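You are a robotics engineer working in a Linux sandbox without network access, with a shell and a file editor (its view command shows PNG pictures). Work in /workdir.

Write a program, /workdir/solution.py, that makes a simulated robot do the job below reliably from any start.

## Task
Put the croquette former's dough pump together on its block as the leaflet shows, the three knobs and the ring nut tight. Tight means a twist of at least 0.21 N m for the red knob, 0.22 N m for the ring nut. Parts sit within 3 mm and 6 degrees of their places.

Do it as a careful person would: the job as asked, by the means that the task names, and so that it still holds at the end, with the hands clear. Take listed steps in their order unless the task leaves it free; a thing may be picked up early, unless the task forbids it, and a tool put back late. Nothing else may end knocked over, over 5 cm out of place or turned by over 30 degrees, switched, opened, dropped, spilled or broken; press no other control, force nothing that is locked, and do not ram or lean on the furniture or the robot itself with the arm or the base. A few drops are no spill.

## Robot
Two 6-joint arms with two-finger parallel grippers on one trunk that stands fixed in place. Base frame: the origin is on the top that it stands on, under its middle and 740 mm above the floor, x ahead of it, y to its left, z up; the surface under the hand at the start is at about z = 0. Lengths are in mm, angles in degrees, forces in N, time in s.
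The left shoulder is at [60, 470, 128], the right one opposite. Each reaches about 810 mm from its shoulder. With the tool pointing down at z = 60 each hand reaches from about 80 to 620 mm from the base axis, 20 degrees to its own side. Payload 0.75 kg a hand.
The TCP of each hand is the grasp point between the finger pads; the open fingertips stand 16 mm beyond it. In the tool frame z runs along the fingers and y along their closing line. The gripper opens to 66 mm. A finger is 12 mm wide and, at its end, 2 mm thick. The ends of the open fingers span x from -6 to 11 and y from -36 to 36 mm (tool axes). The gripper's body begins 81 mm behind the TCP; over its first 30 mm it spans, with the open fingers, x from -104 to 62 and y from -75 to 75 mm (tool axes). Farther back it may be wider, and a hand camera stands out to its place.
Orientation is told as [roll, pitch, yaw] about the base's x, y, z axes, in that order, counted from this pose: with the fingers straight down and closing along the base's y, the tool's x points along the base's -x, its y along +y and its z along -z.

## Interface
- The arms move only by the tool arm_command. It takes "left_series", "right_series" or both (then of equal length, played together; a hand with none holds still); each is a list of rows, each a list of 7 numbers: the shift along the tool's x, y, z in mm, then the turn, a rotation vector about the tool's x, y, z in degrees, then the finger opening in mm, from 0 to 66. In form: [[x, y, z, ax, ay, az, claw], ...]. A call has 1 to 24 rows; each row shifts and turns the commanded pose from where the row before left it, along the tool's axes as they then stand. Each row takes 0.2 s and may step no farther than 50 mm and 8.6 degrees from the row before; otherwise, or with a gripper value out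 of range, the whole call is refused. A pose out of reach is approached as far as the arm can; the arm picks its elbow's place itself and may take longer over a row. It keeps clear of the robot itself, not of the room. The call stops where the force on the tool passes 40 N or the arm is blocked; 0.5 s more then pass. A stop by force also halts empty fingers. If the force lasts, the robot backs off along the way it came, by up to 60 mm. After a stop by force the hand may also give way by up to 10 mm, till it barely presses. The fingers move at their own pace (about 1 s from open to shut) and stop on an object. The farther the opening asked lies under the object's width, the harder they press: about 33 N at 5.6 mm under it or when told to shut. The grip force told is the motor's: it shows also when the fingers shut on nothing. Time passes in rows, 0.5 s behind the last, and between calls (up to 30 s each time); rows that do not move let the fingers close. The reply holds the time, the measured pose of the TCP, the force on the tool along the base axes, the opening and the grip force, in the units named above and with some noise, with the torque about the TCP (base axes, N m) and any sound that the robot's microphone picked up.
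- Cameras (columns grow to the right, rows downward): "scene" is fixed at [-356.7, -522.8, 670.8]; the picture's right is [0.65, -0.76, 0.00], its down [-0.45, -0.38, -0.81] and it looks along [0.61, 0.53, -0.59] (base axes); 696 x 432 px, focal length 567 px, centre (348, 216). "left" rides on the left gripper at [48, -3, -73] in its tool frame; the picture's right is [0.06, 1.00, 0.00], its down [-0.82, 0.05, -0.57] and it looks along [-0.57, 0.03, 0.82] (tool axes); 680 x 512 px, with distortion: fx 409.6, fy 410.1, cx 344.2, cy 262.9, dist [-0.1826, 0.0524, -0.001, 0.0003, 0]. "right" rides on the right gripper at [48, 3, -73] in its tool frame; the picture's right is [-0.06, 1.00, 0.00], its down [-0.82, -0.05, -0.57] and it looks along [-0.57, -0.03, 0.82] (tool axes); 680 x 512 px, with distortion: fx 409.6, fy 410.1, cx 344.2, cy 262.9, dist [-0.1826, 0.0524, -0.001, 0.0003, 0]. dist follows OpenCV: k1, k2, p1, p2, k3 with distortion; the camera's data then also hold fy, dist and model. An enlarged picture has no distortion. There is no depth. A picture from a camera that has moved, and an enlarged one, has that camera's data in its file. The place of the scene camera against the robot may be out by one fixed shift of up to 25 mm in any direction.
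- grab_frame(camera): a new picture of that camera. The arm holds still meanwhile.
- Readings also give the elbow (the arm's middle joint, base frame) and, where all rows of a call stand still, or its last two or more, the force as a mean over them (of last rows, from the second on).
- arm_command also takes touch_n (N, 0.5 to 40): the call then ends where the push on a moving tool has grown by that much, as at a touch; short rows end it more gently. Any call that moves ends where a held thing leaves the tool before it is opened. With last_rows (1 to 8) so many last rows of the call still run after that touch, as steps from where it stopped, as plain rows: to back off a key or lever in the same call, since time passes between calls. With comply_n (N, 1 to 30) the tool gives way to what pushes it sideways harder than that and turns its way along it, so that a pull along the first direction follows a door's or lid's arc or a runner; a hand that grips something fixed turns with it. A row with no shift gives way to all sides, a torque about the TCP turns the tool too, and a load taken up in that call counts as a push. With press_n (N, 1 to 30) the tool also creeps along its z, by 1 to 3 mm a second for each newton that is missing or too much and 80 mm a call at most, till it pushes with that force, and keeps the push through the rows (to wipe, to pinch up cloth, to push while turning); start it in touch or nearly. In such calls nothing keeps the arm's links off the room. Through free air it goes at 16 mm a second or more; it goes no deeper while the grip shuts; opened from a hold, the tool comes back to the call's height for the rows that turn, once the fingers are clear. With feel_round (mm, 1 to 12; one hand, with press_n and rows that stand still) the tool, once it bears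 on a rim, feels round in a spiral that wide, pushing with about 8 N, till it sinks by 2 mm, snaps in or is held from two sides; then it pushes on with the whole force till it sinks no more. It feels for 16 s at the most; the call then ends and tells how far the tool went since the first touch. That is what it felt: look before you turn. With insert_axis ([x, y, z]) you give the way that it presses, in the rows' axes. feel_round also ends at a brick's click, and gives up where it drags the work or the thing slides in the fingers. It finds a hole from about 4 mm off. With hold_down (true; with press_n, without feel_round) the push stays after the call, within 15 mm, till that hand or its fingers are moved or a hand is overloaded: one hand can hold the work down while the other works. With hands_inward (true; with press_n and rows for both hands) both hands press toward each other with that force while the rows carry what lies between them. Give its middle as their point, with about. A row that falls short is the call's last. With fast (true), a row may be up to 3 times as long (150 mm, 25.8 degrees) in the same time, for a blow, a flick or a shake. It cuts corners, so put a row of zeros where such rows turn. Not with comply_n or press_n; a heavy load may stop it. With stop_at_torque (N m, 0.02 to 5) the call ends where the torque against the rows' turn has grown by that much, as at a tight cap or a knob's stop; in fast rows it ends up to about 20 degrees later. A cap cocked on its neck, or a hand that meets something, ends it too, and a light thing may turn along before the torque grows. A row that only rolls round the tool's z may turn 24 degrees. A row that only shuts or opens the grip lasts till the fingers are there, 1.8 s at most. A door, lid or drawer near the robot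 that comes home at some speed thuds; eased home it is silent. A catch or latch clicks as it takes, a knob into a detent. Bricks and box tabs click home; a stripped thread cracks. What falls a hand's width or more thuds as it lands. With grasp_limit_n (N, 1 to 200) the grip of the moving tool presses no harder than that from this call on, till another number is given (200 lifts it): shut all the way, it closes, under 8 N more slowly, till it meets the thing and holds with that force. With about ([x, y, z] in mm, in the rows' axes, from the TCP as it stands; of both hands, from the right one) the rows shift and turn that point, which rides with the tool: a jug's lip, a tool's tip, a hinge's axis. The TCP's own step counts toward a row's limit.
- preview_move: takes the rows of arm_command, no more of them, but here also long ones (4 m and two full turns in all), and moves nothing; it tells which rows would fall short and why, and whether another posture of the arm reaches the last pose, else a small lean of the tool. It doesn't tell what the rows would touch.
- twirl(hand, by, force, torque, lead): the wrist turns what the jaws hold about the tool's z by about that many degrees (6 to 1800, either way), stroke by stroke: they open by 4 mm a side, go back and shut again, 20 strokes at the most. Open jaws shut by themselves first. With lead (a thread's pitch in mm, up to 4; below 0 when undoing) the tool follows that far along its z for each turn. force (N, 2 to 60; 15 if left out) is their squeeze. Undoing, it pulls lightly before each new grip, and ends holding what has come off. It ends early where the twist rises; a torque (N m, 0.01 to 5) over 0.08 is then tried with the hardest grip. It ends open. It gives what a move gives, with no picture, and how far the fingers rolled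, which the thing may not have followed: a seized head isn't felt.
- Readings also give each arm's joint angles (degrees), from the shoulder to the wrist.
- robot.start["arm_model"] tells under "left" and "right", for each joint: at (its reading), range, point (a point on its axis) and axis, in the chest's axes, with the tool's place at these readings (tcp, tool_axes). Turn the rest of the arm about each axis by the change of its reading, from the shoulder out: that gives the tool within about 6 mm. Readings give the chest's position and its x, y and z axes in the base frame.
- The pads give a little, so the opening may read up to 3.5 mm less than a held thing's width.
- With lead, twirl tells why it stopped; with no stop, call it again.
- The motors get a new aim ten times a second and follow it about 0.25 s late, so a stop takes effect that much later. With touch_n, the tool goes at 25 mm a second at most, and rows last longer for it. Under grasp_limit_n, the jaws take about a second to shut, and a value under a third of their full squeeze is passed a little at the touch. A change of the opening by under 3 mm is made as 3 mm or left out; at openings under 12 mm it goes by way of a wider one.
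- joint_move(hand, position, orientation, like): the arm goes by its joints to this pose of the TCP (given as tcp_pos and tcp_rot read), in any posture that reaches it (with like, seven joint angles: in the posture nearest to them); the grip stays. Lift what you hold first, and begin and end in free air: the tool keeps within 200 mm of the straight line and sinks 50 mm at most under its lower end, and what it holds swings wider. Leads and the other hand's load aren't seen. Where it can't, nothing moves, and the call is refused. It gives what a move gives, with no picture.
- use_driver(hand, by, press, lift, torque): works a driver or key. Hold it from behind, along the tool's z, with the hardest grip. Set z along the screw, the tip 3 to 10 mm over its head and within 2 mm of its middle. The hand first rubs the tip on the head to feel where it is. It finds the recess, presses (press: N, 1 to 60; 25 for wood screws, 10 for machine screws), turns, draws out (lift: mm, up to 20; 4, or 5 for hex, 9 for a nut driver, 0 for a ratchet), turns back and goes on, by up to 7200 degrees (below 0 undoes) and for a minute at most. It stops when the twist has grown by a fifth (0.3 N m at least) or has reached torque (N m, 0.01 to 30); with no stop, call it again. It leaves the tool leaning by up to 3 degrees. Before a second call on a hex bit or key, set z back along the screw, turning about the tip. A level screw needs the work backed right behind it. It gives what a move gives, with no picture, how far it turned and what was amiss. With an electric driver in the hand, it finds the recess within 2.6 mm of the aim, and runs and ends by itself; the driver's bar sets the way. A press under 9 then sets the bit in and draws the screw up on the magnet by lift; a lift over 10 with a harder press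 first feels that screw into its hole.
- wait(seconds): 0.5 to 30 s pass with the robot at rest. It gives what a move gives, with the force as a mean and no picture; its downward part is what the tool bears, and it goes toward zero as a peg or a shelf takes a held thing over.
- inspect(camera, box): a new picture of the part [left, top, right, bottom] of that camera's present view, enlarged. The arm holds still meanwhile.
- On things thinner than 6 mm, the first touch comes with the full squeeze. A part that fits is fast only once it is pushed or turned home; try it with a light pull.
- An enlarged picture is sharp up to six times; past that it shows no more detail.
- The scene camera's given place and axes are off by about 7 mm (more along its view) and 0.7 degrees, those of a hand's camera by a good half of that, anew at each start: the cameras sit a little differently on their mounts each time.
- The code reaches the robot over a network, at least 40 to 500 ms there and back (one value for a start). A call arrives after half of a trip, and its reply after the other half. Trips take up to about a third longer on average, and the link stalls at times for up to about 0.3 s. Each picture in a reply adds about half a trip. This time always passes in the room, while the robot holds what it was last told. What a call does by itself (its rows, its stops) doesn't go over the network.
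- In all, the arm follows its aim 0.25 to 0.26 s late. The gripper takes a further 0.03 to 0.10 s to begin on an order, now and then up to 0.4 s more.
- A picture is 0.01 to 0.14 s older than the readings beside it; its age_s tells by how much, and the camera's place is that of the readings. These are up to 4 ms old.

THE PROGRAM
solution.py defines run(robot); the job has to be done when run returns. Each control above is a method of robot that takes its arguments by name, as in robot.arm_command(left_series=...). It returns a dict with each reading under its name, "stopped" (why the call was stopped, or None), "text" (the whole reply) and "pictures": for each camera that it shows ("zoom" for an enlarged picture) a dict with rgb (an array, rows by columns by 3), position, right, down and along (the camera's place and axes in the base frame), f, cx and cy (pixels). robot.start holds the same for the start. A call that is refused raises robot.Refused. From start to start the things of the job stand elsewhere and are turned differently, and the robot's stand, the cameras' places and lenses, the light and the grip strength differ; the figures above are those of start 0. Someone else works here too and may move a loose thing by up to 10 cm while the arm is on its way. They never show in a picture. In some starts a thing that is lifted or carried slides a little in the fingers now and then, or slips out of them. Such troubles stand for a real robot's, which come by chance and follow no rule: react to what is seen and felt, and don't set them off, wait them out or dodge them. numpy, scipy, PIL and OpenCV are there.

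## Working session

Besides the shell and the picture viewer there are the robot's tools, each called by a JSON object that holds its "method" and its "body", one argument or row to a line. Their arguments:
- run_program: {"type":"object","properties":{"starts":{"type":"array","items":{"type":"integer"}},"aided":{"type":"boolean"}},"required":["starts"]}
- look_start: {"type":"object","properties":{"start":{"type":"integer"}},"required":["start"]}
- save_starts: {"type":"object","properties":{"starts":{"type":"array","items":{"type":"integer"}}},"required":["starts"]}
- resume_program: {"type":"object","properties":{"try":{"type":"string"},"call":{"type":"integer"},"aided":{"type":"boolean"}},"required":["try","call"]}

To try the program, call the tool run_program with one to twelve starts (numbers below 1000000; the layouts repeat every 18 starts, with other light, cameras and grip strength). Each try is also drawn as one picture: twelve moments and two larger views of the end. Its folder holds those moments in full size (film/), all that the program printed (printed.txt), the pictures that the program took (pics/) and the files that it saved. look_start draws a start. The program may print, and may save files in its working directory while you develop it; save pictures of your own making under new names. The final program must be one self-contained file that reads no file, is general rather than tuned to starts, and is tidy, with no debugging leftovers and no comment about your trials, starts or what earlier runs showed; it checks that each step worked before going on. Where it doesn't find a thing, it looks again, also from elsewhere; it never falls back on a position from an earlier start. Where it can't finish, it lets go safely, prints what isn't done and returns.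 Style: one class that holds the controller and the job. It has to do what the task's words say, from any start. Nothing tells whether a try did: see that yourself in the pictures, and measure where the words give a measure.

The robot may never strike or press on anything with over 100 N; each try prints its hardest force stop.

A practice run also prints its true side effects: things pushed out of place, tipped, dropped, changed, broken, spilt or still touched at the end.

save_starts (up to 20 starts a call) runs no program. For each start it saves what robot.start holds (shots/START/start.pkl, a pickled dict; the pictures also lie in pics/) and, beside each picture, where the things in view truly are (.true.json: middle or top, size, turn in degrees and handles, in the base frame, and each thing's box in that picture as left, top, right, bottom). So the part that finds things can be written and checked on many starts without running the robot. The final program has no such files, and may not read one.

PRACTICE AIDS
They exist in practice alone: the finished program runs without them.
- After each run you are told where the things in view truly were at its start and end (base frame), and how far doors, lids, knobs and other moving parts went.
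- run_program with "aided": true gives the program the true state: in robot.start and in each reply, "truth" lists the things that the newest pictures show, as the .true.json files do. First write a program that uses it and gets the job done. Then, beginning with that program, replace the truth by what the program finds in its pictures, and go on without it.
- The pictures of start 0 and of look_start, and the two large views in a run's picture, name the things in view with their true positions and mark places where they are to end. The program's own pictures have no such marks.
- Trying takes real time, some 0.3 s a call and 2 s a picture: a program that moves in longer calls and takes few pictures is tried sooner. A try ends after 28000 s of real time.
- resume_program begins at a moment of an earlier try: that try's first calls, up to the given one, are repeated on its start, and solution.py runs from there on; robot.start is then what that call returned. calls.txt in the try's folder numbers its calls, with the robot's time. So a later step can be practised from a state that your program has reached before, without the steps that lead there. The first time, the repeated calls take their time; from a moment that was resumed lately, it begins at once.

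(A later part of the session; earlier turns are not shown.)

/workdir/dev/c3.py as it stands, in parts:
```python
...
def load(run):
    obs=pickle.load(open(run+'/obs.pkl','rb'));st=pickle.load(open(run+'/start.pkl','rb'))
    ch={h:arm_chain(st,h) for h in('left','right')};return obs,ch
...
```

```bash
cd /workdir && cat src/40_vision.py src/45_find.py dev/hooks.py dev/whole.py dev/mk.sh dev/ed.py
```

```text
# ---------------------------------------------------------------- pictures

def project(view, points):
    """Pixels of points in the frame that view.camera is given in; far off if out of sight."""
    local = (points - view.camera[:3, 3]) @ view.camera[:3, :3]
    depth = np.maximum(local[..., 2], 1e-3)
    x, y = local[..., 0] / depth, local[..., 1] / depth
    r2 = np.minimum(x * x + y * y, 2.5)
    k1, k2, p1, p2, k3 = view.distortion
    gain = 1 + r2 * (k1 + r2 * (k2 + r2 * k3))
    bent = np.stack([x * gain + 2 * p1 * x * y + p2 * (r2 + 2 * x * x),
                     y * gain + 2 * p2 * x * y + p1 * (r2 + 2 * y * y)], -1)
    return np.clip(bent * view.focal + view.centre, -3000, 3000)


def on_level(view, pixels, z):
    """Where the sight lines through pixels meet the level at height z."""
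    flat = (np.asarray(pixels, float).reshape(-1, 1, 2) - view.centre) / view.focal
    flat = cv2.undistortPoints(flat, np.eye(3), view.distortion)[:, 0]
    ray = np.c_[flat, np.ones(len(flat))] @ view.camera[:3, :3].T
    eye = view.camera[:3, 3]
    return eye + ray * ((z - eye[2]) / np.minimum(ray[:, 2:], -1e-3))


def sample(image, pixels):
    """Image values at a two-dimensional array of pixels; zero outside the picture."""
    pixels = pixels.astype(np.float32)
    return cv2.remap(image, pixels[..., 0], pixels[..., 1], cv2.INTER_LINEAR)


def edge_pixels(view, shape, frame, free):
    """The shape's edges that show in the free part of the picture, with pixels and normals."""
    edges = edges_seen(shape, apply(inv(frame), view.camera[:3, 3]))
    pixels = project(view, apply(frame, edges[:, :3]))
    run = project(view, apply(frame, edges[:, :3] + edges[:, 3:])) - pixels
    length = norm(run, axis=1)
    keep = (sample(free, pixels[None])[0] > 0.99) & (length > 0.3 * np.median(length))
    normals = np.c_[-run[keep, 1], run[keep, 0]] / length[keep, None]
    return edges[keep, :3], pixels[keep], normals


def nearest_edges(view, pixels, normals, reach):
    """How far along each normal a clear edge lies, and its contrast."""
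    offsets = np.arange(-reach - 1, reach + 1.01, 0.5)
    line = pixels[:, None] + offsets[:, None] * normals[:, None]
    beside = normals[:, None, ::-1] * (1.5, -1.5)
    profile = sum(sample(view.image, line + side * beside) for side in (-1, 0, 1)) / 3
    slope = norm(profile[:, 2:] - profile[:, :-2], axis=2)
    before, middle, after = slope[:, :-2], slope[:, 1:-1], slope[:, 2:]
    offsets = offsets[2:-2]
    peaks = middle * (middle > before) * (middle >= after)
    best = (np.sqrt(peaks) * np.exp(-(offsets / reach) ** 2)).argmax(1)
    at = np.arange(len(pixels)), best
    bend = np.minimum(before[at] - 2 * middle[at] + after[at], -1e-6)
    return offsets[best] + np.clip(0.25 * (before[at] - after[at]) / bend, -0.5, 0.5), peaks[at]


def fit_shape(view, shape, start, doubt, reaches=(8, 5, 3, 2, 2), free=None, expected=None):
    """Moves a shape from the pose start till its edges lie on the picture's.

    doubt holds how far the pose may be from expected: along and about the outer axes.
    """
    free = view.free if free is None else free
    expected = start if expected is None else expected
    prior = np.diag(1 / np.asarray(doubt, float) ** 2)
    fit = SimpleNamespace(frame=start, support=0.0, count=0, information=prior)
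    for reach in reaches:
        points, pixels, normals = edge_pixels(view, shape, fit.frame, free)
        if len(points) < 12:
            return SimpleNamespace(frame=start, support=0.0, count=0, information=prior)
        offsets, contrast = nearest_edges(view, pixels, normals, reach)
        found = pixels + normals * offsets[:, None]
        trust = np.clip(contrast / view.grain - 1, 0, 3) / 3

        def misfit(frame):
            return np.einsum('ij,ij->i', project(view, apply(frame, points)) - found, normals)

        for _ in range(3):
            error = misfit(fit.frame)
            slopes = np.stack([misfit(nudged(fit.frame, step)) - error for step in 0.01 * np.eye(6)], 1) / 0.01
            weight = trust / (1 + (error / (0.3 * reach)) ** 2) / max(1.0, 0.5 * reach) ** 2
            fit.information = slopes.T @ (slopes * weight[:, None])
            pull = slopes.T @ (weight * error) + prior @ step_between(expected, fit.frame)
            fit.frame = nudged(fit.frame, -np.linalg.solve(fit.information + prior, pull))
        agree = (np.abs(misfit(fit.frame)) < 1.0) & (trust > 0.3)
        fit.support, fit.count = agree.mean(), int(agree.sum())
    return fit


def best_fit(view, shape, starts, doubt, reaches=(8, 5, 3, 2, 2), free=None):
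    return max((fit_shape(view, shape, start, doubt, reaches, free) for start in starts),
               key=lambda fit: fit.support * min(fit.count, 40))


def edge_field(image, grain, blur):
    """Edge directions as doubled angles, so that light and dark sides count alike."""
    gx, gy = (cv2.Sobel(image, -1, *order, scale=1 / 8) for order in ((1, 0), (0, 1)))
    field = np.dstack([(gx * gx - gy * gy).sum(2), 2 * (gx * gy).sum(2)])
    field /= norm(field, axis=2, keepdims=True) + (2 * grain) ** 2
    return cv2.GaussianBlur(field, (0, 0), blur)


def edge_pattern(pixels, normals, size):
    pattern = np.zeros((*size, 2), np.float32)
    doubled = np.c_[normals[:, 0] ** 2 - normals[:, 1] ** 2, 2 * normals[:, 0] * normals[:, 1]]
    np.add.at(pattern, tuple(np.round(pixels[:, ::-1]).astype(int).T), doubled)
    return pattern


def search_level(view, shape, z, area, yaws, cell=2.0):
    """Likely poses of a shape whose rims at height z lie somewhere in an area of the table."""
    rims = shape.rims[np.abs(shape.rims[:, 2] - z) < 0.1]
    half = int(norm(rims[:, :2], axis=1).max() / cell) + 2
    xs, ys = (np.arange(low - half * cell, high + half * cell, cell) for low, high in area)
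    grid = np.dstack([*np.meshgrid(xs, ys), np.full((len(ys), len(xs)), z)])
    pixels = project(view, grid)
    top = sample(cv2.GaussianBlur(view.image, (0, 0), 0.8), pixels)
    usable = cv2.erode(sample(view.free, pixels), np.ones((5, 5), np.uint8))
    field = edge_field(top, view.grain, 1.2) * usable[..., None]
    found = []
    for yaw in yaws:
        spin = turn((0, 0, yaw))[:2, :2]
        pattern = edge_pattern(rims[:, :2] @ spin.T / cell + half, (rims[:, 4:2:-1] * (1, -1)) @ spin.T,
                               (2 * half + 1,) * 2)
        _, score, _, (column, row) = cv2.minMaxLoc(cv2.matchTemplate(field, pattern, cv2.TM_CCORR))
        found.append((score, upright((xs[column + half], ys[row + half], 0), yaw)))
    return [frame for _, frame in sorted(found, key=lambda entry: -entry[0])]


def seen_from(view, frame):
    """The same view with its camera given in another frame."""
    return SimpleNamespace(**{**vars(view), 'camera': inv(frame) @ view.camera})


def without(free, outlines, margin):
    """The free part of a picture less these outlines and a margin round them."""
    hidden = np.zeros(free.shape, np.uint8)
    for outline in outlines:
        corners = [np.round(outline).astype(np.int32)]
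        cv2.polylines(cv2.fillPoly(hidden, corners, 1), corners, True, 1, 2 * margin + 1)
    return free * (1 - hidden)


def outlines_of(view, shape, frame):
    """Outlines in the picture that together cover a shape."""
    return [hull(project(view, apply(frame, np.vstack(wall)))) for wall in shape.walls]

# ---------------------------------------------------------------- finding things

WORK_AREA = np.array([(0.0, 680.0), (-560.0, 560.0)])
ON_LEVEL = (6, 6, 0.7, 0.2, 0.2, 10)


def area_mask(view, area):
    """The pixels that look at an area of the table."""
    rows, columns = view.free.shape
    spots = on_level(view, np.mgrid[2:columns:4, 2:rows:4].T.reshape(-1, 2), 10.0)[:, :2]
    inside = ((spots > area[:, 0]) & (spots < area[:, 1])).all(1).reshape(rows // 4, -1)
    return cv2.resize(inside.astype(np.float32), (columns, rows), interpolation=cv2.INTER_NEAREST)


def colour_masks(view, table):
    """Which pixels are red, blue, warm or white, judged against the table's own colour."""
    logs = 2 * np.log(view.image + 0.5)
    tones = np.dstack([logs[..., 0] - logs[..., 1], logs[..., 2] - logs[..., 1], logs.max(2)])
    known = tones[table > 0] if table.any() else tones.reshape(-1, 3)
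    dull = known[known[:, 2] <= np.percentile(known[:, 2], 70)]
    red, blue, light = np.moveaxis(tones - np.median(dull, axis=0), 2, 0)
    masks = {'red': (red > 0.6) & (blue > -0.55 * red), 'blue': (blue > 0.3) & (red < -0.05),
             'warm': (blue < -0.27) & (blue < -0.8 * red) & (red > -0.1),
             'white': (light > 0.6) & (np.abs(blue) < 0.3) & (np.abs(red) < 0.25)}
    return {name: mask.astype(np.uint8) for name, mask in masks.items()}


def colour_share(view, kind, frame):
    """How much of a part's outline at this pose is filled with its colour."""
    outline = 1 - without(np.ones_like(view.free), outlines_of(view, kind.shape, frame), 0)
    share = (colour_masks(view, view.free)[kind.colour] * outline).sum() / (outline.sum() + 1)
    LOG('colour share', kind.name, share)  # dev
    return share


def overlap(first, second):
    """The share that two convex outlines have in common."""
    first, second = np.float32(first), np.float32(second)
    common = cv2.intersectConvexConvex(first, second)[0]
    return common / (cv2.contourArea(first) + cv2.contourArea(second) - common + 1e-6)


def spot_by_colour(view, kind, free, colours):
    """Fits of a kind of part to the patches of its colour; each has a score up to 1."""
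    mask = cv2.morphologyEx(colours[kind.colour] * (free > 0), cv2.MORPH_CLOSE, np.ones((3, 3), np.uint8))
    for contour in cv2.findContours(mask, cv2.RETR_EXTERNAL, cv2.CHAIN_APPROX_SIMPLE)[0]:
        patch = hull(contour[:, 0])
        if len(patch) < 5 or cv2.contourArea(np.float32(patch)) < 60:
            continue
        guesses = []
        for yaw in np.arange(0, kind.period or 1, 11.25):
            frame = upright((*on_level(view, middle_of(patch), kind.shape.height / 2)[0, :2], 0), yaw)
            shown = middle_of(hull(project(view, apply(frame, kind.shape.corners))))
            frame[:2, 3] += np.subtract(*on_level(view, [middle_of(patch), shown], kind.shape.height / 2))[:2]
            guesses.append((overlap(patch, hull(project(view, apply(frame, kind.shape.corners)))), frame))
        best = max(share for share, _ in guesses)
        fits = [fit_shape(view, kind.shape, frame, ON_LEVEL, (5, 3, 2), free)
                for share, frame in guesses if share > max(0.5, best - 0.15)]
        if fits:
            fit = max(fits, key=lambda fit: fit.support)
            fit.score = fit.support * overlap(patch, hull(project(view, apply(fit.frame, kind.shape.corners))))
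            yield fit


def middle_of(outline):
    moments = cv2.moments(np.float32(outline))
    return np.array([moments['m10'], moments['m01']]) / (moments['m00'] + 1e-9)


def spot_cover(view, free):
    """The clear cover has no colour of its own, so it is found by its outline."""
    view = SimpleNamespace(**{**vars(view), 'free': free})
    for start in search_level(view, COVER.shape, 8.0, WORK_AREA, range(-180, 180, 6), 3.0)[:2]:
        fit = fit_shape(view, COVER.shape, start, ON_LEVEL, (10, 7, 5, 3, 2))
        fit.score = fit.support * min(1.0, fit.count / 200)
        yield fit


def find_leaflet(views):
    """The frame at the middle of the leaflet's foot: where paper borders on table in the views."""
    across, heights = np.linspace(-200, 200, 17), np.arange(10, 70, 10)[:, None]
    paper = np.r_[leaflet_face(across, 7), leaflet_face([-202, 202], heights)]
    beside = np.r_[leaflet_face(across, 0) - (8, 0, 0), leaflet_face([-218, 218], heights)]
    spots = np.mgrid[440:660:5, -260:300:8, 0:1].reshape(3, -1).T[:, None]
    masks = [cv2.blur(colour_masks(view, area_mask(view, WORK_AREA) * view.free)['white'] * view.free, (5, 5))
             for view in views]
    found = []
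    for yaw in np.arange(-18, 19, 2.5):
        spin, score = turn((0, 0, yaw)), 0
        for view, mask in zip(views, masks):
            inner, outer = (project(view, spots + points @ spin.T) for points in (paper, beside))
            score = score + ((sample(mask, inner) - sample(mask, outer)) * sample(view.free, outer)).sum(1)
        found.append((score.max(), upright(spots[score.argmax(), 0], yaw)))
    score, frame = max(found, key=lambda entry: entry[0])
    LOG('leaflet', score, frame[:2, 3], yaw_of(frame))  # dev
    return frame if score > 8 else None

import pickle,sys,os,time,traceback
np.set_printoptions(precision=2,suppress=True,linewidth=250)
OUT=[None];NPIC=[0];CALLS=[0];LAST={}
def LOG(*a):
    if OUT[0] is None: OUT[0]=open('out.txt','w')
    print('[%d %.0fs]'%(CALLS[0],LAST.get('t',0)),*a,file=OUT[0],flush=True)
def SAVE(job,view):
    NPIC[0]+=1;a=view.arm
    d={k:v for k,v in vars(view).items() if k not in('arm','image','free')}
    d.update(hand=a.name,width=a.width,tool=a.tool,mount=a.mount,offsets=a.offsets,block=job.block,truth=LAST.get('truth'),held=getattr(a.held,'grip',None),heldkind=getattr(getattr(a.held,'kind',None),'name',None))
    pickle.dump(d,open('v%03d.pkl'%NPIC[0],'wb'));view.number=NPIC[0];LOG('picture',NPIC[0],a.name,'grain %.3f'%view.grain)
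class Spy:
    def __init__(s,robot): s.r=robot;s.start=robot.start;s.Refused=robot.Refused;LAST['truth']=robot.start.get('truth')
    def __getattr__(s,name):
        f=getattr(s.r,name)
        def g(**k):
            CALLS[0]+=1;r=f(**k)
            for key in('t','truth'):
                if key in r and (key=='truth' or r[key]): LAST[key]=r[key]
            if name=='grab_frame' and 'truth' in r: ALLTRUTH.append(r['truth'])
            if name not in('arm_command','grab_frame'): LOG(name,{a:b for a,b in k.items() if 'series' not in a},' | '.join(l for l in r['text'].split('\n') if not any(w in l for w in('joint','elbow','chest','tcp_rot')) and not l.startswith({'left':'right','right':'left'}.get(k.get('hand'),'@')))[:900])
            elif name=='arm_command' and any(w in r['text'].lower() for w in('sound','heard','click','thud','crack')): LOG('SOUND',r['text'][:900].replace('\n',' | '))
            return r
        return g
DRAWN={}
def DRAW(view,shape,frame,free=None):
    n=view.number
    if n not in DRAWN: DRAWN.clear();DRAWN[n]=[cv2.resize(np.ascontiguousarray(view.rgb[...,::-1]),None,fx=1.5,fy=1.5,interpolation=cv2.INTER_CUBIC),0]
    im,k=DRAWN[n];DRAWN[n][1]+=1
    for u in edge_pixels(view,shape,frame,view.free if free is None else free)[1]: cv2.circle(im,tuple(np.round(((u+.5)*1.5-.5)*16).astype(int)),8,[(0,255,0),(255,0,255),(255,255,0),(0,128,255)][k%4],-1,cv2.LINE_AA,4)
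    cv2.imwrite('o%03d.jpg'%n,im,[1,90])
TN={'gear':'pump gear','filling tube':'filling tube','seal':'nozzle seal','nozzle':'dough nozzle','knob':'red knob','ring nut':'ring nut','shaft block':'shaft block','cover':'pump cover','shaft':'gear shaft'}
def middle(kind,frame): return apply(frame,(44.5 if kind is COVER else 0,0,kind.shape.height/2))
def GAUGE(job):
    T=[t for ts in ALLTRUTH for t in ts];A=[];B=[]
    for p in job.parts:
        c=[np.array(t['centre']) for t in T if t['name']==TN[p.kind.name]]
        if c:
            m=middle(p.kind,p.frame);b=min(c,key=lambda c:norm(c-m))
            if norm(b-m)<20: A.append(m[:2]);B.append(b[:2])
    if len(A)<3: job.gauge=np.eye(4);return
    A,B=np.array(A),np.array(B);a,b=A-A.mean(0),B-B.mean(0);th=np.degrees(np.arctan2((a[:,0]*b[:,1]-a[:,1]*b[:,0]).sum(),(a*b).sum()))
    G=upright((0,0,0),th);G[:2,3]=B.mean(0)-G[:2,:2]@A.mean(0);job.gauge=G
    LOG('gauge',G[:2,3],th,'res',norm(A@G[:2,:2].T+G[:2,3]-B,axis=1),'true block',(G@job.block)[:2,3],yaw_of(G@job.block))
ALLTRUTH=[]
def CHECK(job,kind,frame):
    m=apply(job.gauge,middle(kind,frame));c=[t for t in LAST.get('truth') or [] if t['name']==TN[kind.name]]
    if c:
        t=min(c,key=lambda t:norm(t['centre']-m));LOG('  truth',kind.name,'in block',apply(inv(job.gauge@job.block),t['centre']),t['foot_top_z'],'yaw',t['yaw'],'tilt',t['tilt'],'est-true',m-t['centre'],'est tilt %.1f'%tilt_of(frame))
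KINDS={k.name:k for k in(*ON_TABLE,SHAFT)}
class _P(pickle.Pickler):
    def persistent_id(s,o): return 'step%d'%[t is o for t in STEPS].index(True) if isinstance(o,Step) else next((n for n,k in KINDS.items() if o is k),None)
class _U(pickle.Unpickler):
    def persistent_load(s,n): return STEPS[int(n[4:])] if n.startswith('step') else KINDS[n]
def STATE(job,tag=''):
    with open('state%03d.pkl'%CALLS[0],'wb') as f: _P(f).dump({k:v for k,v in vars(job).items() if k!='robot'})
    LOG('STATE',CALLS[0],tag)
def RESUME(robot,fn):
    job=PumpJob.__new__(PumpJob);job.robot=Spy(robot);vars(job).update(_U(open(fn,'rb')).load());CALLS[0]=int(fn[-7:-4])
    if 'left_tcp_pos' in robot.start: job.take_readings(robot.start)
    return job
MOVES=[]
def MOVED(arm,before,path,way,free,n):
    sag,play=sag_and_play(arm.chain,path[-1])
    MOVES.append(dict(arm=arm.name,before=before,goal=path[-1],end=arm.angles,way=way,free=free,n=n,sag=sag,play=play,friction=arm.friction,held=getattr(getattr(arm.held,'kind',None),'name',None),t=LAST.get('t'),call=CALLS[0]))
    if len(MOVES)%5==0: pickle.dump(MOVES,open('moves.pkl','wb'))
def run(robot):
    try: PumpJob(Spy(robot)).work()
    except Exception: LOG(traceback.format_exc());print('CRASH',traceback.format_exc()[-400:])
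    pickle.dump(MOVES,open('moves.pkl','wb'))
#!/bin/bash
cd /workdir; cat src/[0-9]*.py dev/hooks.py dev/dbg.py > dev/lib.py
if [ -n "$1" ]; then cat src/[0-9]*.py dev/hooks.py "$@" > solution.py; python3 -m py_compile solution.py; fi
def sub(fn,old,new,count=1):
    fn='/workdir/src/'+fn;s=open(fn).read();assert old in s,(fn,old[:60]);open(fn,'w').write(s.replace(old,new,count))
```

```bash
cd /workdir && ls runs | tail -8 && grep -h -n "SETBACK\|CUT\|CAUGHT" runs/016_start2/out.txt | cut -c1-260 | head -60
```

```text
015_start2
015_start3
016_start0
016_start1
016_start2
016_start3
016_start4
016_start5
117:[53 130s] SETBACK the right hand is in touch with something
197:[101 216s] SETBACK the right hand is in touch with something
269:[144 293s] CUT t: 293.3 | left_gripper_width: 65.9 | right_gripper_width: 0.0 | stopped in row 6 (right hand): the held thing left the tool; the commanded pose is now the measured one
270:[144 293s] SETBACK the gear slipped out of the fingers
321:[175 353s] SETBACK the gear is not where it was
469:[287 594s] CUT t: 593.8 | left_gripper_width: 30.2 | right_gripper_width: 31.7 | stopped in row 12 (left hand): the torque grew by the amount asked; the commanded pose is now the measured one
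540:[344 732s] CUT t: 732.2 | left_gripper_width: 40.0 | right_gripper_width: 30.2 | stopped in row 13 (right hand): the torque grew by the amount asked; the commanded pose is now the measured one
621:[411 877s] CUT t: 876.6 | left_gripper_width: 31.0 | right_gripper_width: 40.0 | stopped in row 12 (left hand): the torque grew by the amount asked; the commanded pose is now the measured one
809:[533 1124s] CUT t: 1123.8 | left_gripper_width: 40.3 | right_gripper_width: 47.2 | stopped in row 4 (right hand): the torque grew by the amount asked; the commanded pose is now the measured one
```

```bash
cd /workdir && cat > dev/mv1.py <<'E'
import pickle,glob,numpy as np
np.set_printoptions(precision=2,suppress=True,linewidth=200)
M=[]
for f in sorted(glob.glob('runs/016_*/moves.pkl')):
    m=pickle.load(open(f,'rb'))
    for i,x in enumerate(m): x['run']=f;x['i']=i
    M+=m
F=[m for m in M if m['free']]
print(len(M),len(F))
miss=np.array([m['end']-m['goal'] for m in F]);way=np.array([m['way'] for m in F]);d=np.array([m['goal']-m['before'] for m in F]);n=np.array([m['n'] for m in F]);fr=np.array([m['friction'] for m in F])
for j in range(6):
    print('joint',j)
    for lo,hi in((0,0.04),(0.04,0.1),(0.1,.2),(.2,.4),(.4,1),(1,3),(3,10),(10,400)):
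        s=(np.abs(d[:,j])>=lo)&(np.abs(d[:,j])<hi)&(np.abs(miss).max(1)<1.5)
        if s.sum(): 
            o=miss[s,j]*np.sign(d[s,j])
            print('  |d| %5.2f-%5.2f n=%4d over mean %.3f sd %.3f | miss mean %.3f sd %.3f fr %.2f'%(lo,hi,s.sum(),o.mean(),o.std(),miss[s,j].mean(),miss[s,j].std(),fr[s,j].mean()))
E
python3 dev/mv1.py
```

```text
1071 914
joint 0
  |d|  0.00- 0.04 n= 267 over mean -0.016 sd 0.045 | miss mean 0.001 sd 0.047 fr 0.97
  |d|  0.04- 0.10 n= 147 over mean 0.004 sd 0.088 | miss mean 0.005 sd 0.088 fr 0.95
  |d|  0.10- 0.20 n= 122 over mean -0.031 sd 0.098 | miss mean 0.010 sd 0.102 fr 0.95
  |d|  0.20- 0.40 n=  70 over mean -0.028 sd 0.147 | miss mean 0.013 sd 0.149 fr 0.98
  |d|  0.40- 1.00 n=  26 over mean -0.225 sd 0.225 | miss mean 0.161 sd 0.275 fr 0.99
  |d|  1.00- 3.00 n=  19 over mean 0.025 sd 0.178 | miss mean -0.138 sd 0.114 fr 1.03
  |d|  3.00-10.00 n=  59 over mean 0.037 sd 0.136 | miss mean -0.019 sd 0.140 fr 1.04
  |d| 10.00-400.00 n= 170 over mean 0.020 sd 0.192 | miss mean -0.005 sd 0.193 fr 0.99
joint 1
  |d|  0.00- 0.04 n=  70 over mean -0.008 sd 0.117 | miss mean -0.013 sd 0.117 fr 1.10
  |d|  0.04- 0.10 n=  85 over mean 0.038 sd 0.141 | miss mean -0.029 sd 0.143 fr 1.08
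  |d|  0.10- 0.20 n= 107 over mean 0.010 sd 0.299 | miss mean -0.069 sd 0.291 fr 1.13
  |d|  0.20- 0.40 n= 102 over mean -0.076 sd 0.239 | miss mean -0.014 sd 0.250 fr 1.15
  |d|  0.40- 1.00 n=  97 over mean -0.090 sd 0.248 | miss mean -0.026 sd 0.262 fr 1.14
  |d|  1.00- 3.00 n= 132 over mean -0.045 sd 0.539 | miss mean -0.229 sd 0.490 fr 1.11
  |d|  3.00-10.00 n=  61 over mean -0.043 sd 0.328 | miss mean -0.110 sd 0.311 fr 1.06
  |d| 10.00-400.00 n= 226 over mean 0.016 sd 0.284 | miss mean 0.007 sd 0.285 fr 1.11
joint 2
  |d|  0.00- 0.04 n=  43 over mean 0.002 sd 0.179 | miss mean -0.006 sd 0.179 fr 1.04
  |d|  0.04- 0.10 n=  60 over mean 0.062 sd 0.194 | miss mean -0.018 sd 0.203 fr 0.99
  |d|  0.10- 0.20 n=  90 over mean 0.033 sd 0.216 | miss mean -0.047 sd 0.213 fr 1.02
  |d|  0.20- 0.40 n= 118 over mean -0.006 sd 0.288 | miss mean 0.000 sd 0.288 fr 1.09
  |d|  0.40- 1.00 n= 111 over mean -0.086 sd 0.385 | miss mean -0.045 sd 0.391 fr 1.10
  |d|  1.00- 3.00 n= 120 over mean -0.035 sd 0.342 | miss mean -0.000 sd 0.344 fr 1.06
  |d|  3.00-10.00 n= 117 over mean -0.008 sd 0.359 | miss mean -0.074 sd 0.352 fr 1.07
  |d| 10.00-400.00 n= 221 over mean -0.004 sd 0.357 | miss mean 0.042 sd 0.355 fr 1.09
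joint 3
  |d|  0.00- 0.04 n= 223 over mean -0.019 sd 0.131 | miss mean 0.012 sd 0.132 fr 1.03
  |d|  0.04- 0.10 n= 156 over mean 0.019 sd 0.120 | miss mean 0.010 sd 0.121 fr 1.04
  |d|  0.10- 0.20 n= 172 over mean 0.003 sd 0.136 | miss mean 0.017 sd 0.135 fr 1.07
  |d|  0.20- 0.40 n= 121 over mean -0.034 sd 0.168 | miss mean 0.059 sd 0.160 fr 1.09
  |d|  0.40- 1.00 n=  60 over mean -0.116 sd 0.244 | miss mean 0.094 sd 0.253 fr 1.17
  |d|  1.00- 3.00 n=  24 over mean 0.003 sd 0.245 | miss mean 0.123 sd 0.212 fr 1.14
  |d|  3.00-10.00 n=  46 over mean 0.031 sd 0.170 | miss mean 0.106 sd 0.137 fr 1.38
  |d| 10.00-400.00 n=  78 over mean -0.165 sd 0.191 | miss mean -0.062 sd 0.245 fr 1.40
joint 4
  |d|  0.00- 0.04 n=  34 over mean -0.066 sd 0.226 | miss mean -0.023 sd 0.235 fr 1.10
  |d|  0.04- 0.10 n=  46 over mean 0.032 sd 0.259 | miss mean 0.007 sd 0.260 fr 1.14
  |d|  0.10- 0.20 n=  87 over mean -0.044 sd 0.245 | miss mean -0.024 sd 0.248 fr 1.12
  |d|  0.20- 0.40 n= 113 over mean -0.016 sd 0.302 | miss mean -0.079 sd 0.292 fr 1.10
  |d|  0.40- 1.00 n= 142 over mean -0.051 sd 0.297 | miss mean -0.018 sd 0.300 fr 1.11
  |d|  1.00- 3.00 n=  51 over mean 0.004 sd 0.286 | miss mean 0.000 sd 0.286 fr 1.27
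  |d|  3.00-10.00 n= 230 over mean -0.023 sd 0.259 | miss mean -0.060 sd 0.253 fr 1.08
  |d| 10.00-400.00 n= 177 over mean 0.039 sd 0.252 | miss mean 0.020 sd 0.254 fr 0.98
joint 5
  |d|  0.00- 0.04 n= 173 over mean 0.015 sd 0.260 | miss mean 0.031 sd 0.259 fr 0.90
  |d|  0.04- 0.10 n= 142 over mean 0.035 sd 0.210 | miss mean 0.043 sd 0.209 fr 0.89
  |d|  0.10- 0.20 n= 134 over mean 0.037 sd 0.193 | miss mean 0.029 sd 0.194 fr 0.92
  |d|  0.20- 0.40 n= 110 over mean -0.004 sd 0.228 | miss mean 0.031 sd 0.226 fr 0.93
  |d|  0.40- 1.00 n=  69 over mean -0.249 sd 0.487 | miss mean 0.195 sd 0.511 fr 0.99
  |d|  1.00- 3.00 n=  31 over mean -0.100 sd 0.396 | miss mean 0.020 sd 0.408 fr 1.02
  |d|  3.00-10.00 n=  48 over mean 0.055 sd 0.293 | miss mean -0.048 sd 0.294 fr 1.01
  |d| 10.00-400.00 n= 173 over mean -0.030 sd 0.223 | miss mean 0.011 sd 0.225 fr 1.12
```

```bash
cd /workdir && cat > dev/mv2.py <<'E'
import pickle,sys,numpy as np
np.set_printoptions(precision=2,suppress=True,linewidth=220,formatter={'float':lambda v:'%5.2f'%v})
m=pickle.load(open('runs/%s/moves.pkl'%sys.argv[1],'rb'))
for x in m:
    if int(sys.argv[2])<=x['call']<=int(sys.argv[3]):
        print(x['call'],x['arm'][0],'F' if x['free'] else 'P','n%2d'%x['n'],'d',np.clip(x['goal']-x['before'],-9.99,9.99),'miss',x['end']-x['goal'],'fr',x['friction'][:5])
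E
python3 dev/mv2.py 016_start2 36 104; sed -n 100,118p runs/016_start2/out.txt | cut -c1-200
```

```text
37 l F n 9 d [-4.27  9.99 -9.99  8.65  9.99  9.99] miss [-0.07  0.21 -0.11  0.03  0.07 -0.02] fr [ 1.03  1.02  0.69  1.67  0.44]
39 l F n14 d [-9.99 -9.99  9.99 -0.06 -5.93 -9.99] miss [ 0.32  0.19  0.38 -0.00 -0.61  0.53] fr [ 0.96  0.94  0.63  1.61  0.40]
41 r F n 9 d [ 9.99  9.99  9.05 -0.04 -9.99 -2.54] miss [ 0.14 -0.14 -0.08 -0.16 -0.02 -0.03] fr [ 1.15  1.05  0.95  1.38  1.25]
43 r F n 6 d [-0.06  4.52  4.01 -0.04 -8.17  0.12] miss [-0.17  0.30 -0.23  0.14 -0.09  0.03] fr [ 1.03  1.14  1.00  1.05  1.21]
44 r F n 1 d [ 0.17  0.12  0.50 -0.14 -0.60 -0.03] miss [-0.00  0.24 -0.03  0.12 -0.34  0.13] fr [ 0.88  0.97  1.13  1.05  0.96]
45 r F n 1 d [ 0.00 -0.24  0.03 -0.12  0.34 -0.13] miss [ 0.04  0.21 -0.01 -0.01 -0.13 -0.06] fr [ 0.88  0.83  1.15  1.31  0.40]
47 r F n 5 d [-0.00 -2.88 -2.10 -0.01  4.98  0.02] miss [-0.05 -0.22  0.26  0.23 -0.14  0.00] fr [ 0.88  0.95  1.15  1.29  0.76]
48 r F n17 d [ 3.76  9.99 -9.99 -0.51  9.99  4.03] miss [ 0.02  0.28 -0.37 -0.06  0.35  0.31] fr [ 0.88  0.82  1.30  1.29  1.14]
50 r F n 3 d [-0.05 -1.03  2.78 -0.03 -2.55 -0.28] miss [ 0.03  0.66 -0.38  0.27  0.10 -0.23] fr [ 0.86  0.73  1.52  1.16  1.70]
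51 r F n 3 d [-0.03 -0.66  0.38 -0.27 -0.10  0.23] miss [ 0.02 -0.04  0.33  0.05 -0.18  0.10] fr [ 0.89  0.94  1.70  1.16  1.70]
52 r F n 1 d [-0.02  0.04 -0.33 -0.05  0.18 -0.10] miss [ 0.05 -0.04 -0.45  0.02 -0.20  0.13] fr [ 0.89  0.93  1.51  1.27  1.19]
53 r F n 3 d [-0.05  0.04  0.45 -0.02  0.20 -0.13] miss [-0.00 -0.08  0.92  0.07 -0.25 -0.23] fr [ 0.89  0.93  1.25  1.30  1.70]
54 r F n17 d [-3.72 -9.99  9.99  0.06 -9.99 -3.68] miss [ 0.23 -0.58 -0.39  0.03  0.39  0.38] fr [ 0.89  0.95  0.71  1.30  1.70]
55 r F n 3 d [-0.23  1.05  0.81 -0.03 -1.28 -0.38] miss [-0.17 -0.08 -0.01  0.10  0.20 -0.13] fr [ 1.09  1.31  0.94  1.23  1.70]
57 r F n 3 d [ 0.46  0.37  0.48 -0.39 -0.93  0.62] miss [-0.21  0.10 -0.24  0.13  0.14 -0.26] fr [ 0.94  1.36  0.95  1.23  1.70]
58 r F n 1 d [ 0.21 -0.10  0.24 -0.13 -0.14  0.26] miss [-0.07 -0.17 -0.17  0.14  0.05 -0.03] fr [ 1.13  1.30  1.08  1.50  1.70]
59 r F n 1 d [ 0.07  0.17  0.17 -0.14 -0.05  0.03] miss [ 0.01  0.12 -0.07 -0.12  0.16  0.09] fr [ 1.19  1.20  1.18  1.70  1.70]
60 r P n 5 d [-0.01  0.76  0.77  0.11 -1.74 -0.08] miss [ 0.06  0.10 -0.01  0.21 -0.09 -0.39] fr [ 1.18  1.12  1.22  1.45  1.70]
61 r P n 5 d [-0.06  0.96  0.77 -0.22 -1.73  0.41] miss [-0.12 -0.12  0.17  0.05 -0.24 -0.24] fr [ 1.18  1.12  1.22  1.45  1.70]
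62 r P n 5 d [ 0.12  1.24  0.55 -0.06 -1.60  0.25] miss [ 0.05 -0.29 -0.23  0.03  0.33  0.08] fr [ 1.18  1.12  1.22  1.45  1.70]
64 r F n 5 d [ 0.00 -4.09 -3.16  0.02  7.25 -0.04] miss [ 0.07 -0.61  0.38 -0.07  0.04  0.22] fr [ 1.18  1.12  1.22  1.45  1.70]
66 r F n 6 d [-0.35 -0.07 -1.73  0.30  2.92 -0.64] miss [-0.16 -0.00 -0.13  0.07 -0.21 -0.23] fr [ 1.18  0.74  1.44  1.45  1.60]
68 r F n 6 d [ 0.18  4.42  3.88 -0.04 -7.91  0.21] miss [ 0.21 -0.00  0.46  0.13 -0.08  0.21] fr [ 1.04  0.74  1.37  1.31  1.70]
69 r F n 1 d [-0.21  0.42 -0.19 -0.13 -0.60 -0.21] miss [ 0.25  0.05 -0.29 -0.12  0.20  0.11] fr [ 0.85  0.74  1.10  1.31  1.48]
70 r F n 1 d [-0.25 -0.05  0.29  0.12 -0.20 -0.11] miss [-0.02  0.03 -0.24  0.13  0.08 -0.01] fr [ 1.07  0.71  0.94  1.06  1.70]
71 r F n 1 d [ 0.02 -0.03  0.24 -0.13 -0.08  0.01] miss [-0.05  0.01 -0.13 -0.25  0.09  0.09] fr [ 1.06  0.73  1.07  0.78  1.70]
72 r F n 1 d [ 0.05 -0.01  0.13  0.25 -0.09 -0.09] miss [-0.03 -0.03 -0.03 -0.13 -0.09 -0.35] fr [ 1.06  0.73  1.15  0.40  1.70]
74 r F n 5 d [ 0.00 -2.85 -2.12  0.01  4.97 -0.01] miss [-0.13  0.00  0.10  0.11 -0.30 -0.01] fr [ 1.08  0.73  1.17  0.68  1.45]
75 r F n17 d [ 4.03  9.99 -9.99 -0.21  9.99  4.26] miss [ 0.08 -0.17  0.90  0.00 -0.39  0.18] fr [ 1.08  0.73  1.23  0.68  1.70]
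77 r F n 3 d [-0.13 -0.58  1.52  0.02 -1.92 -0.26] miss [-0.17  0.29 -0.20 -0.01 -0.11 -0.00] fr [ 1.01  0.78  0.70  0.68  0.60]
78 r F n 1 d [ 0.17 -0.29  0.20  0.01  0.11  0.00] miss [-0.00  0.40 -0.13  0.01  0.01  0.05] fr [ 0.86  0.87  0.82  0.68  0.40]
79 r F n 1 d [ 0.00 -0.40  0.13 -0.01 -0.01 -0.05] miss [ 0.02  0.06 -0.20  0.11  0.42  0.16] fr [ 0.87  0.99  0.89  0.68  0.40]
80 r F n 1 d [-0.02 -0.06  0.20 -0.11 -0.42 -0.16] miss [ 0.02  0.07 -0.59  0.10  0.50  0.16] fr [ 0.87  1.01  1.01  0.68  0.40]
81 r P n 6 d [-0.02  0.14  1.54 -0.10 -1.66 -0.15] miss [ 0.02  0.23  0.29 -0.00 -0.35 -0.18] fr [ 0.87  1.04  1.35  0.88  1.70]
82 r P n 4 d [-0.02  0.06  0.71  0.00 -0.94  0.18] miss [ 0.02  0.01  0.45  0.08 -0.49 -0.14] fr [ 0.87  1.04  1.35  0.88  1.70]
83 r P n 4 d [-0.02  0.32  0.48 -0.08 -0.77  0.14] miss [ 0.01 -0.20  0.16  0.08  0.02 -0.13] fr [ 0.87  1.04  1.35  0.88  1.70]
85 r F n 5 d [-0.00 -1.03 -4.23  0.00  5.26 -0.01] miss [-0.00 -0.02  0.32  0.02 -0.20 -0.06] fr [ 0.87  1.04  1.35  0.88  1.70]
88 r F n11 d [-3.79 -9.99  9.99  0.10 -9.99 -3.59] miss [-0.47 -0.42  0.24  0.07  0.22 -0.58] fr [ 0.87  1.03  1.54  0.88  1.70]
90 r F n 6 d [ 0.42  4.13  3.27 -0.02 -7.42  0.50] miss [-0.15  0.04 -0.18  0.18  0.20 -0.13] fr [ 0.45  0.82  1.40  0.74  1.70]
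91 r F n 1 d [ 0.15  0.31  0.42 -0.18 -0.80  0.13] miss [-0.12 -0.10 -0.03  0.30 -0.11 -0.16] fr [ 0.58  0.80  1.51  0.74  1.70]
92 r F n 1 d [ 0.12  0.10  0.03 -0.30  0.11  0.16] miss [-0.11 -0.04 -0.02 -0.08  0.12 -0.13] fr [ 0.69  0.84  1.52  1.36  1.40]
93 r F n 1 d [ 0.11  0.04  0.02  0.08 -0.12  0.13] miss [-0.18  0.05 -0.09  0.17  0.01 -0.24] fr [ 0.79  0.86  1.52  1.19  1.08]
95 r F n 5 d [-0.00 -2.44 -1.91 -0.01  4.36  0.03] miss [ 0.02  0.16 -0.20 -0.14 -0.06 -0.02] fr [ 0.95  0.84  1.52  0.85  1.10]
96 r F n14 d [ 1.92  9.99 -9.99  0.05  9.99  1.93] miss [ 0.03  0.02  0.38  0.11 -0.08  0.04] fr [ 0.95  0.92  1.40  0.85  1.26]
98 r F n 1 d [-0.14 -0.16  0.96  0.05 -1.34 -0.17] miss [ 0.16  0.01  0.05 -0.12  0.06  0.17] fr [ 0.92  0.91  1.18  0.62  1.03]
99 r F n 1 d [-0.16 -0.01 -0.05  0.12 -0.06 -0.17] miss [-0.00 -0.01 -0.25 -0.02  0.28  0.07] fr [ 1.07  0.92  1.16  0.87  1.21]
100 r F n 1 d [ 0.00  0.01  0.25  0.02 -0.28 -0.07] miss [-0.05  0.01 -0.28  0.08 -0.12 -0.18] fr [ 1.07  0.92  1.01  0.91  1.70]
101 r F n 1 d [ 0.05 -0.01  0.28 -0.08  0.12  0.18] miss [ 0.19 -0.03  0.18 -0.12  0.37  0.09] fr [ 1.07  0.92  1.18  0.91  1.36]
102 r F n15 d [-2.19 -9.99  9.99  0.23 -9.99 -2.36] miss [-0.29  0.29  0.06 -0.03 -0.21 -0.13] fr [ 0.90  0.92  1.07  0.67  0.40]
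104 r F n 3 d [ 0.31  0.53  0.56  0.02 -0.95  0.09] miss [ 0.06 -0.01 -0.09  0.21 -0.11 -0.37] fr [ 0.64  0.77  1.04  0.73  0.40]
[42 108s] examine shaft 0.70 129 [-0.11  0.06 -0.53 -0.11  0.17  0.01]
[42 108s]   truth shaft in block [-120.5  -249.78   28.  ] [4.0, 51.0] yaw -122.0 tilt 0 est-true [ 0.19 -0.35 -0.68] est tilt 0.1
[43 111s] move right [ 195.41 -246.19   49.44] err [ 1.1   1.06 -0.38  0.08  0.08 -0.28] F [-1.0, 1.6, 0.5] w 25.9
[44 112s] move right [ 194.55 -246.21   45.84] err [ 0.24  1.04 -0.98  0.16  0.02 -0.21] F [0.9, 0.7, 0.0] w 25.9
[45 114s] move right [ 194.32 -247.     45.92] err [-0.    0.25 -0.9  -0.06  0.03  0.1 ] F [0.4, 1.3, -0.9] w 25.9
[46 115s] fingers 0 8.6
[47 118s] move right [ 193.16 -247.17   67.8 ] err [-0.89 -0.58 -0.14  0.18  0.12 -0.18] F [-0.4, 0.0, -0.6] w 8.6
[48 122s] move right [315.79  23.03  72.3 ] err [ 0.03 -0.07 -0.8  -0.26  0.06 -0.28] F [0.4, 0.2, -0.6] w 8.6
[49 122s] picture 20 right grain 0.048
[49 122s] load shaft 0.77 60 [ 0.5   0.66  0.83 -0.09  0.72  0.4 ]
[49 122s]   truth shaft in block [-1.09 21.04 54.  ] [30.0, 77.0] yaw -123.0 tilt 0 est-true [ 1.46  0.58 -1.55] est tilt 0.8
[49 122s] block here 0.94 272 [ 0.59  0.25  0.43  0.02 -0.07 -0.03]
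[49 122s] miss [-0.35  0.59  3.51 -0.7   0.4  -0.25]
[50 125s] move right [315.94  23.95  62.96] err [-0.85  0.94 -4.45 -0.22  0.41  0.23] F [0.6, 2.6, 0.0] w 8.6
[51 127s] move right [316.12  22.64  66.05] err [-0.67 -0.37 -1.36 -0.07  0.1  -0.08] F [-0.4, -1.8, -1.5] w 8.6
[52 128s] move right [317.46  25.51  70.2 ] err [ 0.67  2.5   2.79  0.62 -0.3  -0.08] F [2.4, 3.1, 0.1] w 8.6
[53 130s] move right [315.29  20.66  63.32] err [-1.5  -2.35 -4.09 -0.5   0.34  0.22] F [0.3, 1.2, -1.0] w 8.6
[53 130s] SETBACK the right hand is in touch with something
[53 130s] STATE 53 shaft
```

```bash
cd /workdir && cat > dev/mv3.py <<'E'
import pickle,glob,numpy as np
np.set_printoptions(precision=2,suppress=True,linewidth=200)
R={}
for f in sorted(glob.glob('runs/016_*/moves.pkl')):
    m=pickle.load(open(f,'rb'))
    for a,b in zip(m,m[1:]):
        if a['arm']!=b['arm'] or not(a['free'] and b['free']) or b['call']-a['call']>2: continue
        d=b['goal']-b['before'];ma=a['end']-a['goal'];mb=b['end']-b['goal']
        if np.abs(d).max()>3 or np.abs(ma).max()>1.5 or np.abs(b['before']-a['end']).max()>.15: continue
        ea=ma-a['way']*a['play']*a['friction'];eb=mb-b['way']*b['play']*b['friction']+0.35*ma*np.abs(a['way'])
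        for j in range(6):
            if a['way'][j] and b['way'][j]:
                key=(j,'same' if a['way'][j]==b['way'][j] else 'rev','after long' if a['n']>4 else 'after short')
                R.setdefault(key,[]).append(((eb-ea)[j]*b['way'][j],b['play'][j],f[9:15],b['arm'],abs(d[j]),b['way'][j]))
for k in sorted(R):
    v=np.array([r[0] for r in R[k]]);p=np.array([r[1] for r in R[k]])
    print(k,len(v),'mean %.2f sd %.2f'%(v.mean(),v.std()),'2play %.2f'%(2*p.mean()), 'pct',np.percentile(v,[10,50,90]))
for j in(1,2):
  for run in sorted({r[2] for r in R[(j,'rev','after short')]}):
    for arm in('left','right'):
        v=np.array([r[0]/r[1]/2 for r in R[(j,'rev','after short')] if r[2]==run and r[3]==arm])
        if len(v): print(j,run,arm,len(v),v.mean().round(2),v.std().round(2))
E
python3 dev/mv3.py; grep -c CAUGHT runs/016_*/out.txt; head -c 600 runs/016_start2/calls.txt
```

```text
(0, 'rev', 'after long') 26 mean -0.41 sd 0.15 2play 0.56 pct [-0.62 -0.41 -0.21]
(0, 'rev', 'after short') 43 mean -0.50 sd 0.09 2play 0.56 pct [-0.62 -0.51 -0.38]
(0, 'same', 'after long') 37 mean 0.02 sd 0.11 2play 0.56 pct [-0.08  0.02  0.15]
(0, 'same', 'after short') 101 mean 0.00 sd 0.10 2play 0.56 pct [-0.14 -0.    0.13]
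(1, 'rev', 'after long') 10 mean -1.22 sd 0.51 2play 1.46 pct [-1.77 -1.3  -0.4 ]
(1, 'rev', 'after short') 70 mean -1.44 sd 0.35 2play 1.42 pct [-1.85 -1.52 -0.85]
(1, 'same', 'after long') 70 mean 0.03 sd 0.16 2play 1.29 pct [-0.15  0.05  0.23]
(1, 'same', 'after short') 133 mean 0.03 sd 0.22 2play 1.47 pct [-0.23  0.01  0.33]
(2, 'rev', 'after long') 9 mean -0.53 sd 0.18 2play 0.86 pct [-0.73 -0.52 -0.31]
(2, 'rev', 'after short') 110 mean -0.70 sd 0.41 2play 0.86 pct [-1.06 -0.72 -0.29]
(2, 'same', 'after long') 71 mean 0.03 sd 0.34 2play 0.86 pct [-0.28  0.02  0.32]
(2, 'same', 'after short') 111 mean 0.12 sd 0.32 2play 0.86 pct [-0.17  0.12  0.5 ]
(3, 'rev', 'after long') 19 mean -0.12 sd 0.11 2play 0.24 pct [-0.26 -0.1   0.  ]
(3, 'rev', 'after short') 70 mean -0.13 sd 0.14 2play 0.24 pct [-0.28 -0.15  0.07]
(3, 'same', 'after long') 36 mean 0.10 sd 0.19 2play 0.24 pct [-0.09  0.08  0.35]
(3, 'same', 'after short') 93 mean 0.03 sd 0.15 2play 0.24 pct [-0.17  0.04  0.2 ]
(4, 'rev', 'after long') 7 mean 0.03 sd 0.32 2play 0.18 pct [-0.32  0.06  0.43]
(4, 'rev', 'after short') 113 mean -0.04 sd 0.33 2play 0.18 pct [-0.4  -0.07  0.4 ]
(4, 'same', 'after long') 76 mean 0.02 sd 0.30 2play 0.18 pct [-0.31 -0.03  0.38]
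(4, 'same', 'after short') 110 mean 0.14 sd 0.32 2play 0.18 pct [-0.29  0.15  0.52]
(5, 'rev', 'after long') 37 mean -0.32 sd 0.29 2play 0.56 pct [-0.69 -0.35 -0.05]
(5, 'rev', 'after short') 78 mean -0.40 sd 0.19 2play 0.56 pct [-0.66 -0.41 -0.16]
(5, 'same', 'after long') 39 mean 0.09 sd 0.20 2play 0.56 pct [-0.11  0.09  0.34]
(5, 'same', 'after short') 106 mean 0.01 sd 0.21 2play 0.56 pct [-0.23  0.01  0.28]
1 start0 left 13 -1.03 0.22
1 start0 right 2 -0.97 0.07
1 start1 left 6 -1.12 0.22
1 start1 right 3 -0.8 0.18
1 start2 left 11 -1.01 0.1
1 start2 right 12 -0.99 0.14
1 start4 right 15 -1.03 0.13
1 start5 left 5 -0.95 0.14
1 start5 right 3 -1.05 0.12
2 start0 left 15 -0.43 0.71
2 start0 right 6 -0.77 0.19
2 start1 left 5 -0.88 0.15
2 start1 right 4 -1.06 0.86
2 start2 left 14 -0.82 0.46
2 start2 right 18 -0.92 0.4
2 start4 left 2 -1.03 0.08
2 start4 right 20 -0.86 0.41
2 start5 left 19 -0.93 0.26
2 start5 right 7 -0.68 0.24
runs/016_start0/out.txt:0
runs/016_start1/out.txt:0
runs/016_start2/out.txt:0
runs/016_start3/out.txt:0
runs/016_start4/out.txt:2
runs/016_start5/out.txt:0
1 3.8 s arm_command
2 7.2 s arm_command
3 7.5 s grab_frame
4 12.0 s arm_command
5 12.4 s grab_frame
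6 17.2 s arm_command
7 17.6 s grab_frame
8 21.2 s arm_command
9 21.7 s grab_frame
10 25.7 s arm_command
11 26.1 s grab_frame
12 30.1 s arm_command
13 30.4 s grab_frame
14 34.2 s arm_command
15 34.5 s grab_frame
16 37.7 s arm_command
17 38.0 s grab_frame
18 41.6 s arm_command
19 42.0 s grab_frame
20 46.6 s arm_command
21 50.6 s arm_command
22 51.0 s grab_frame
23 55.6 s arm_command
24 55.9 s grab_frame
25 60.7 s arm_command
26 61.0 s grab_frame
27 64.7 s arm_command
28 65.0 s grab_frame
29 69.1 s
```

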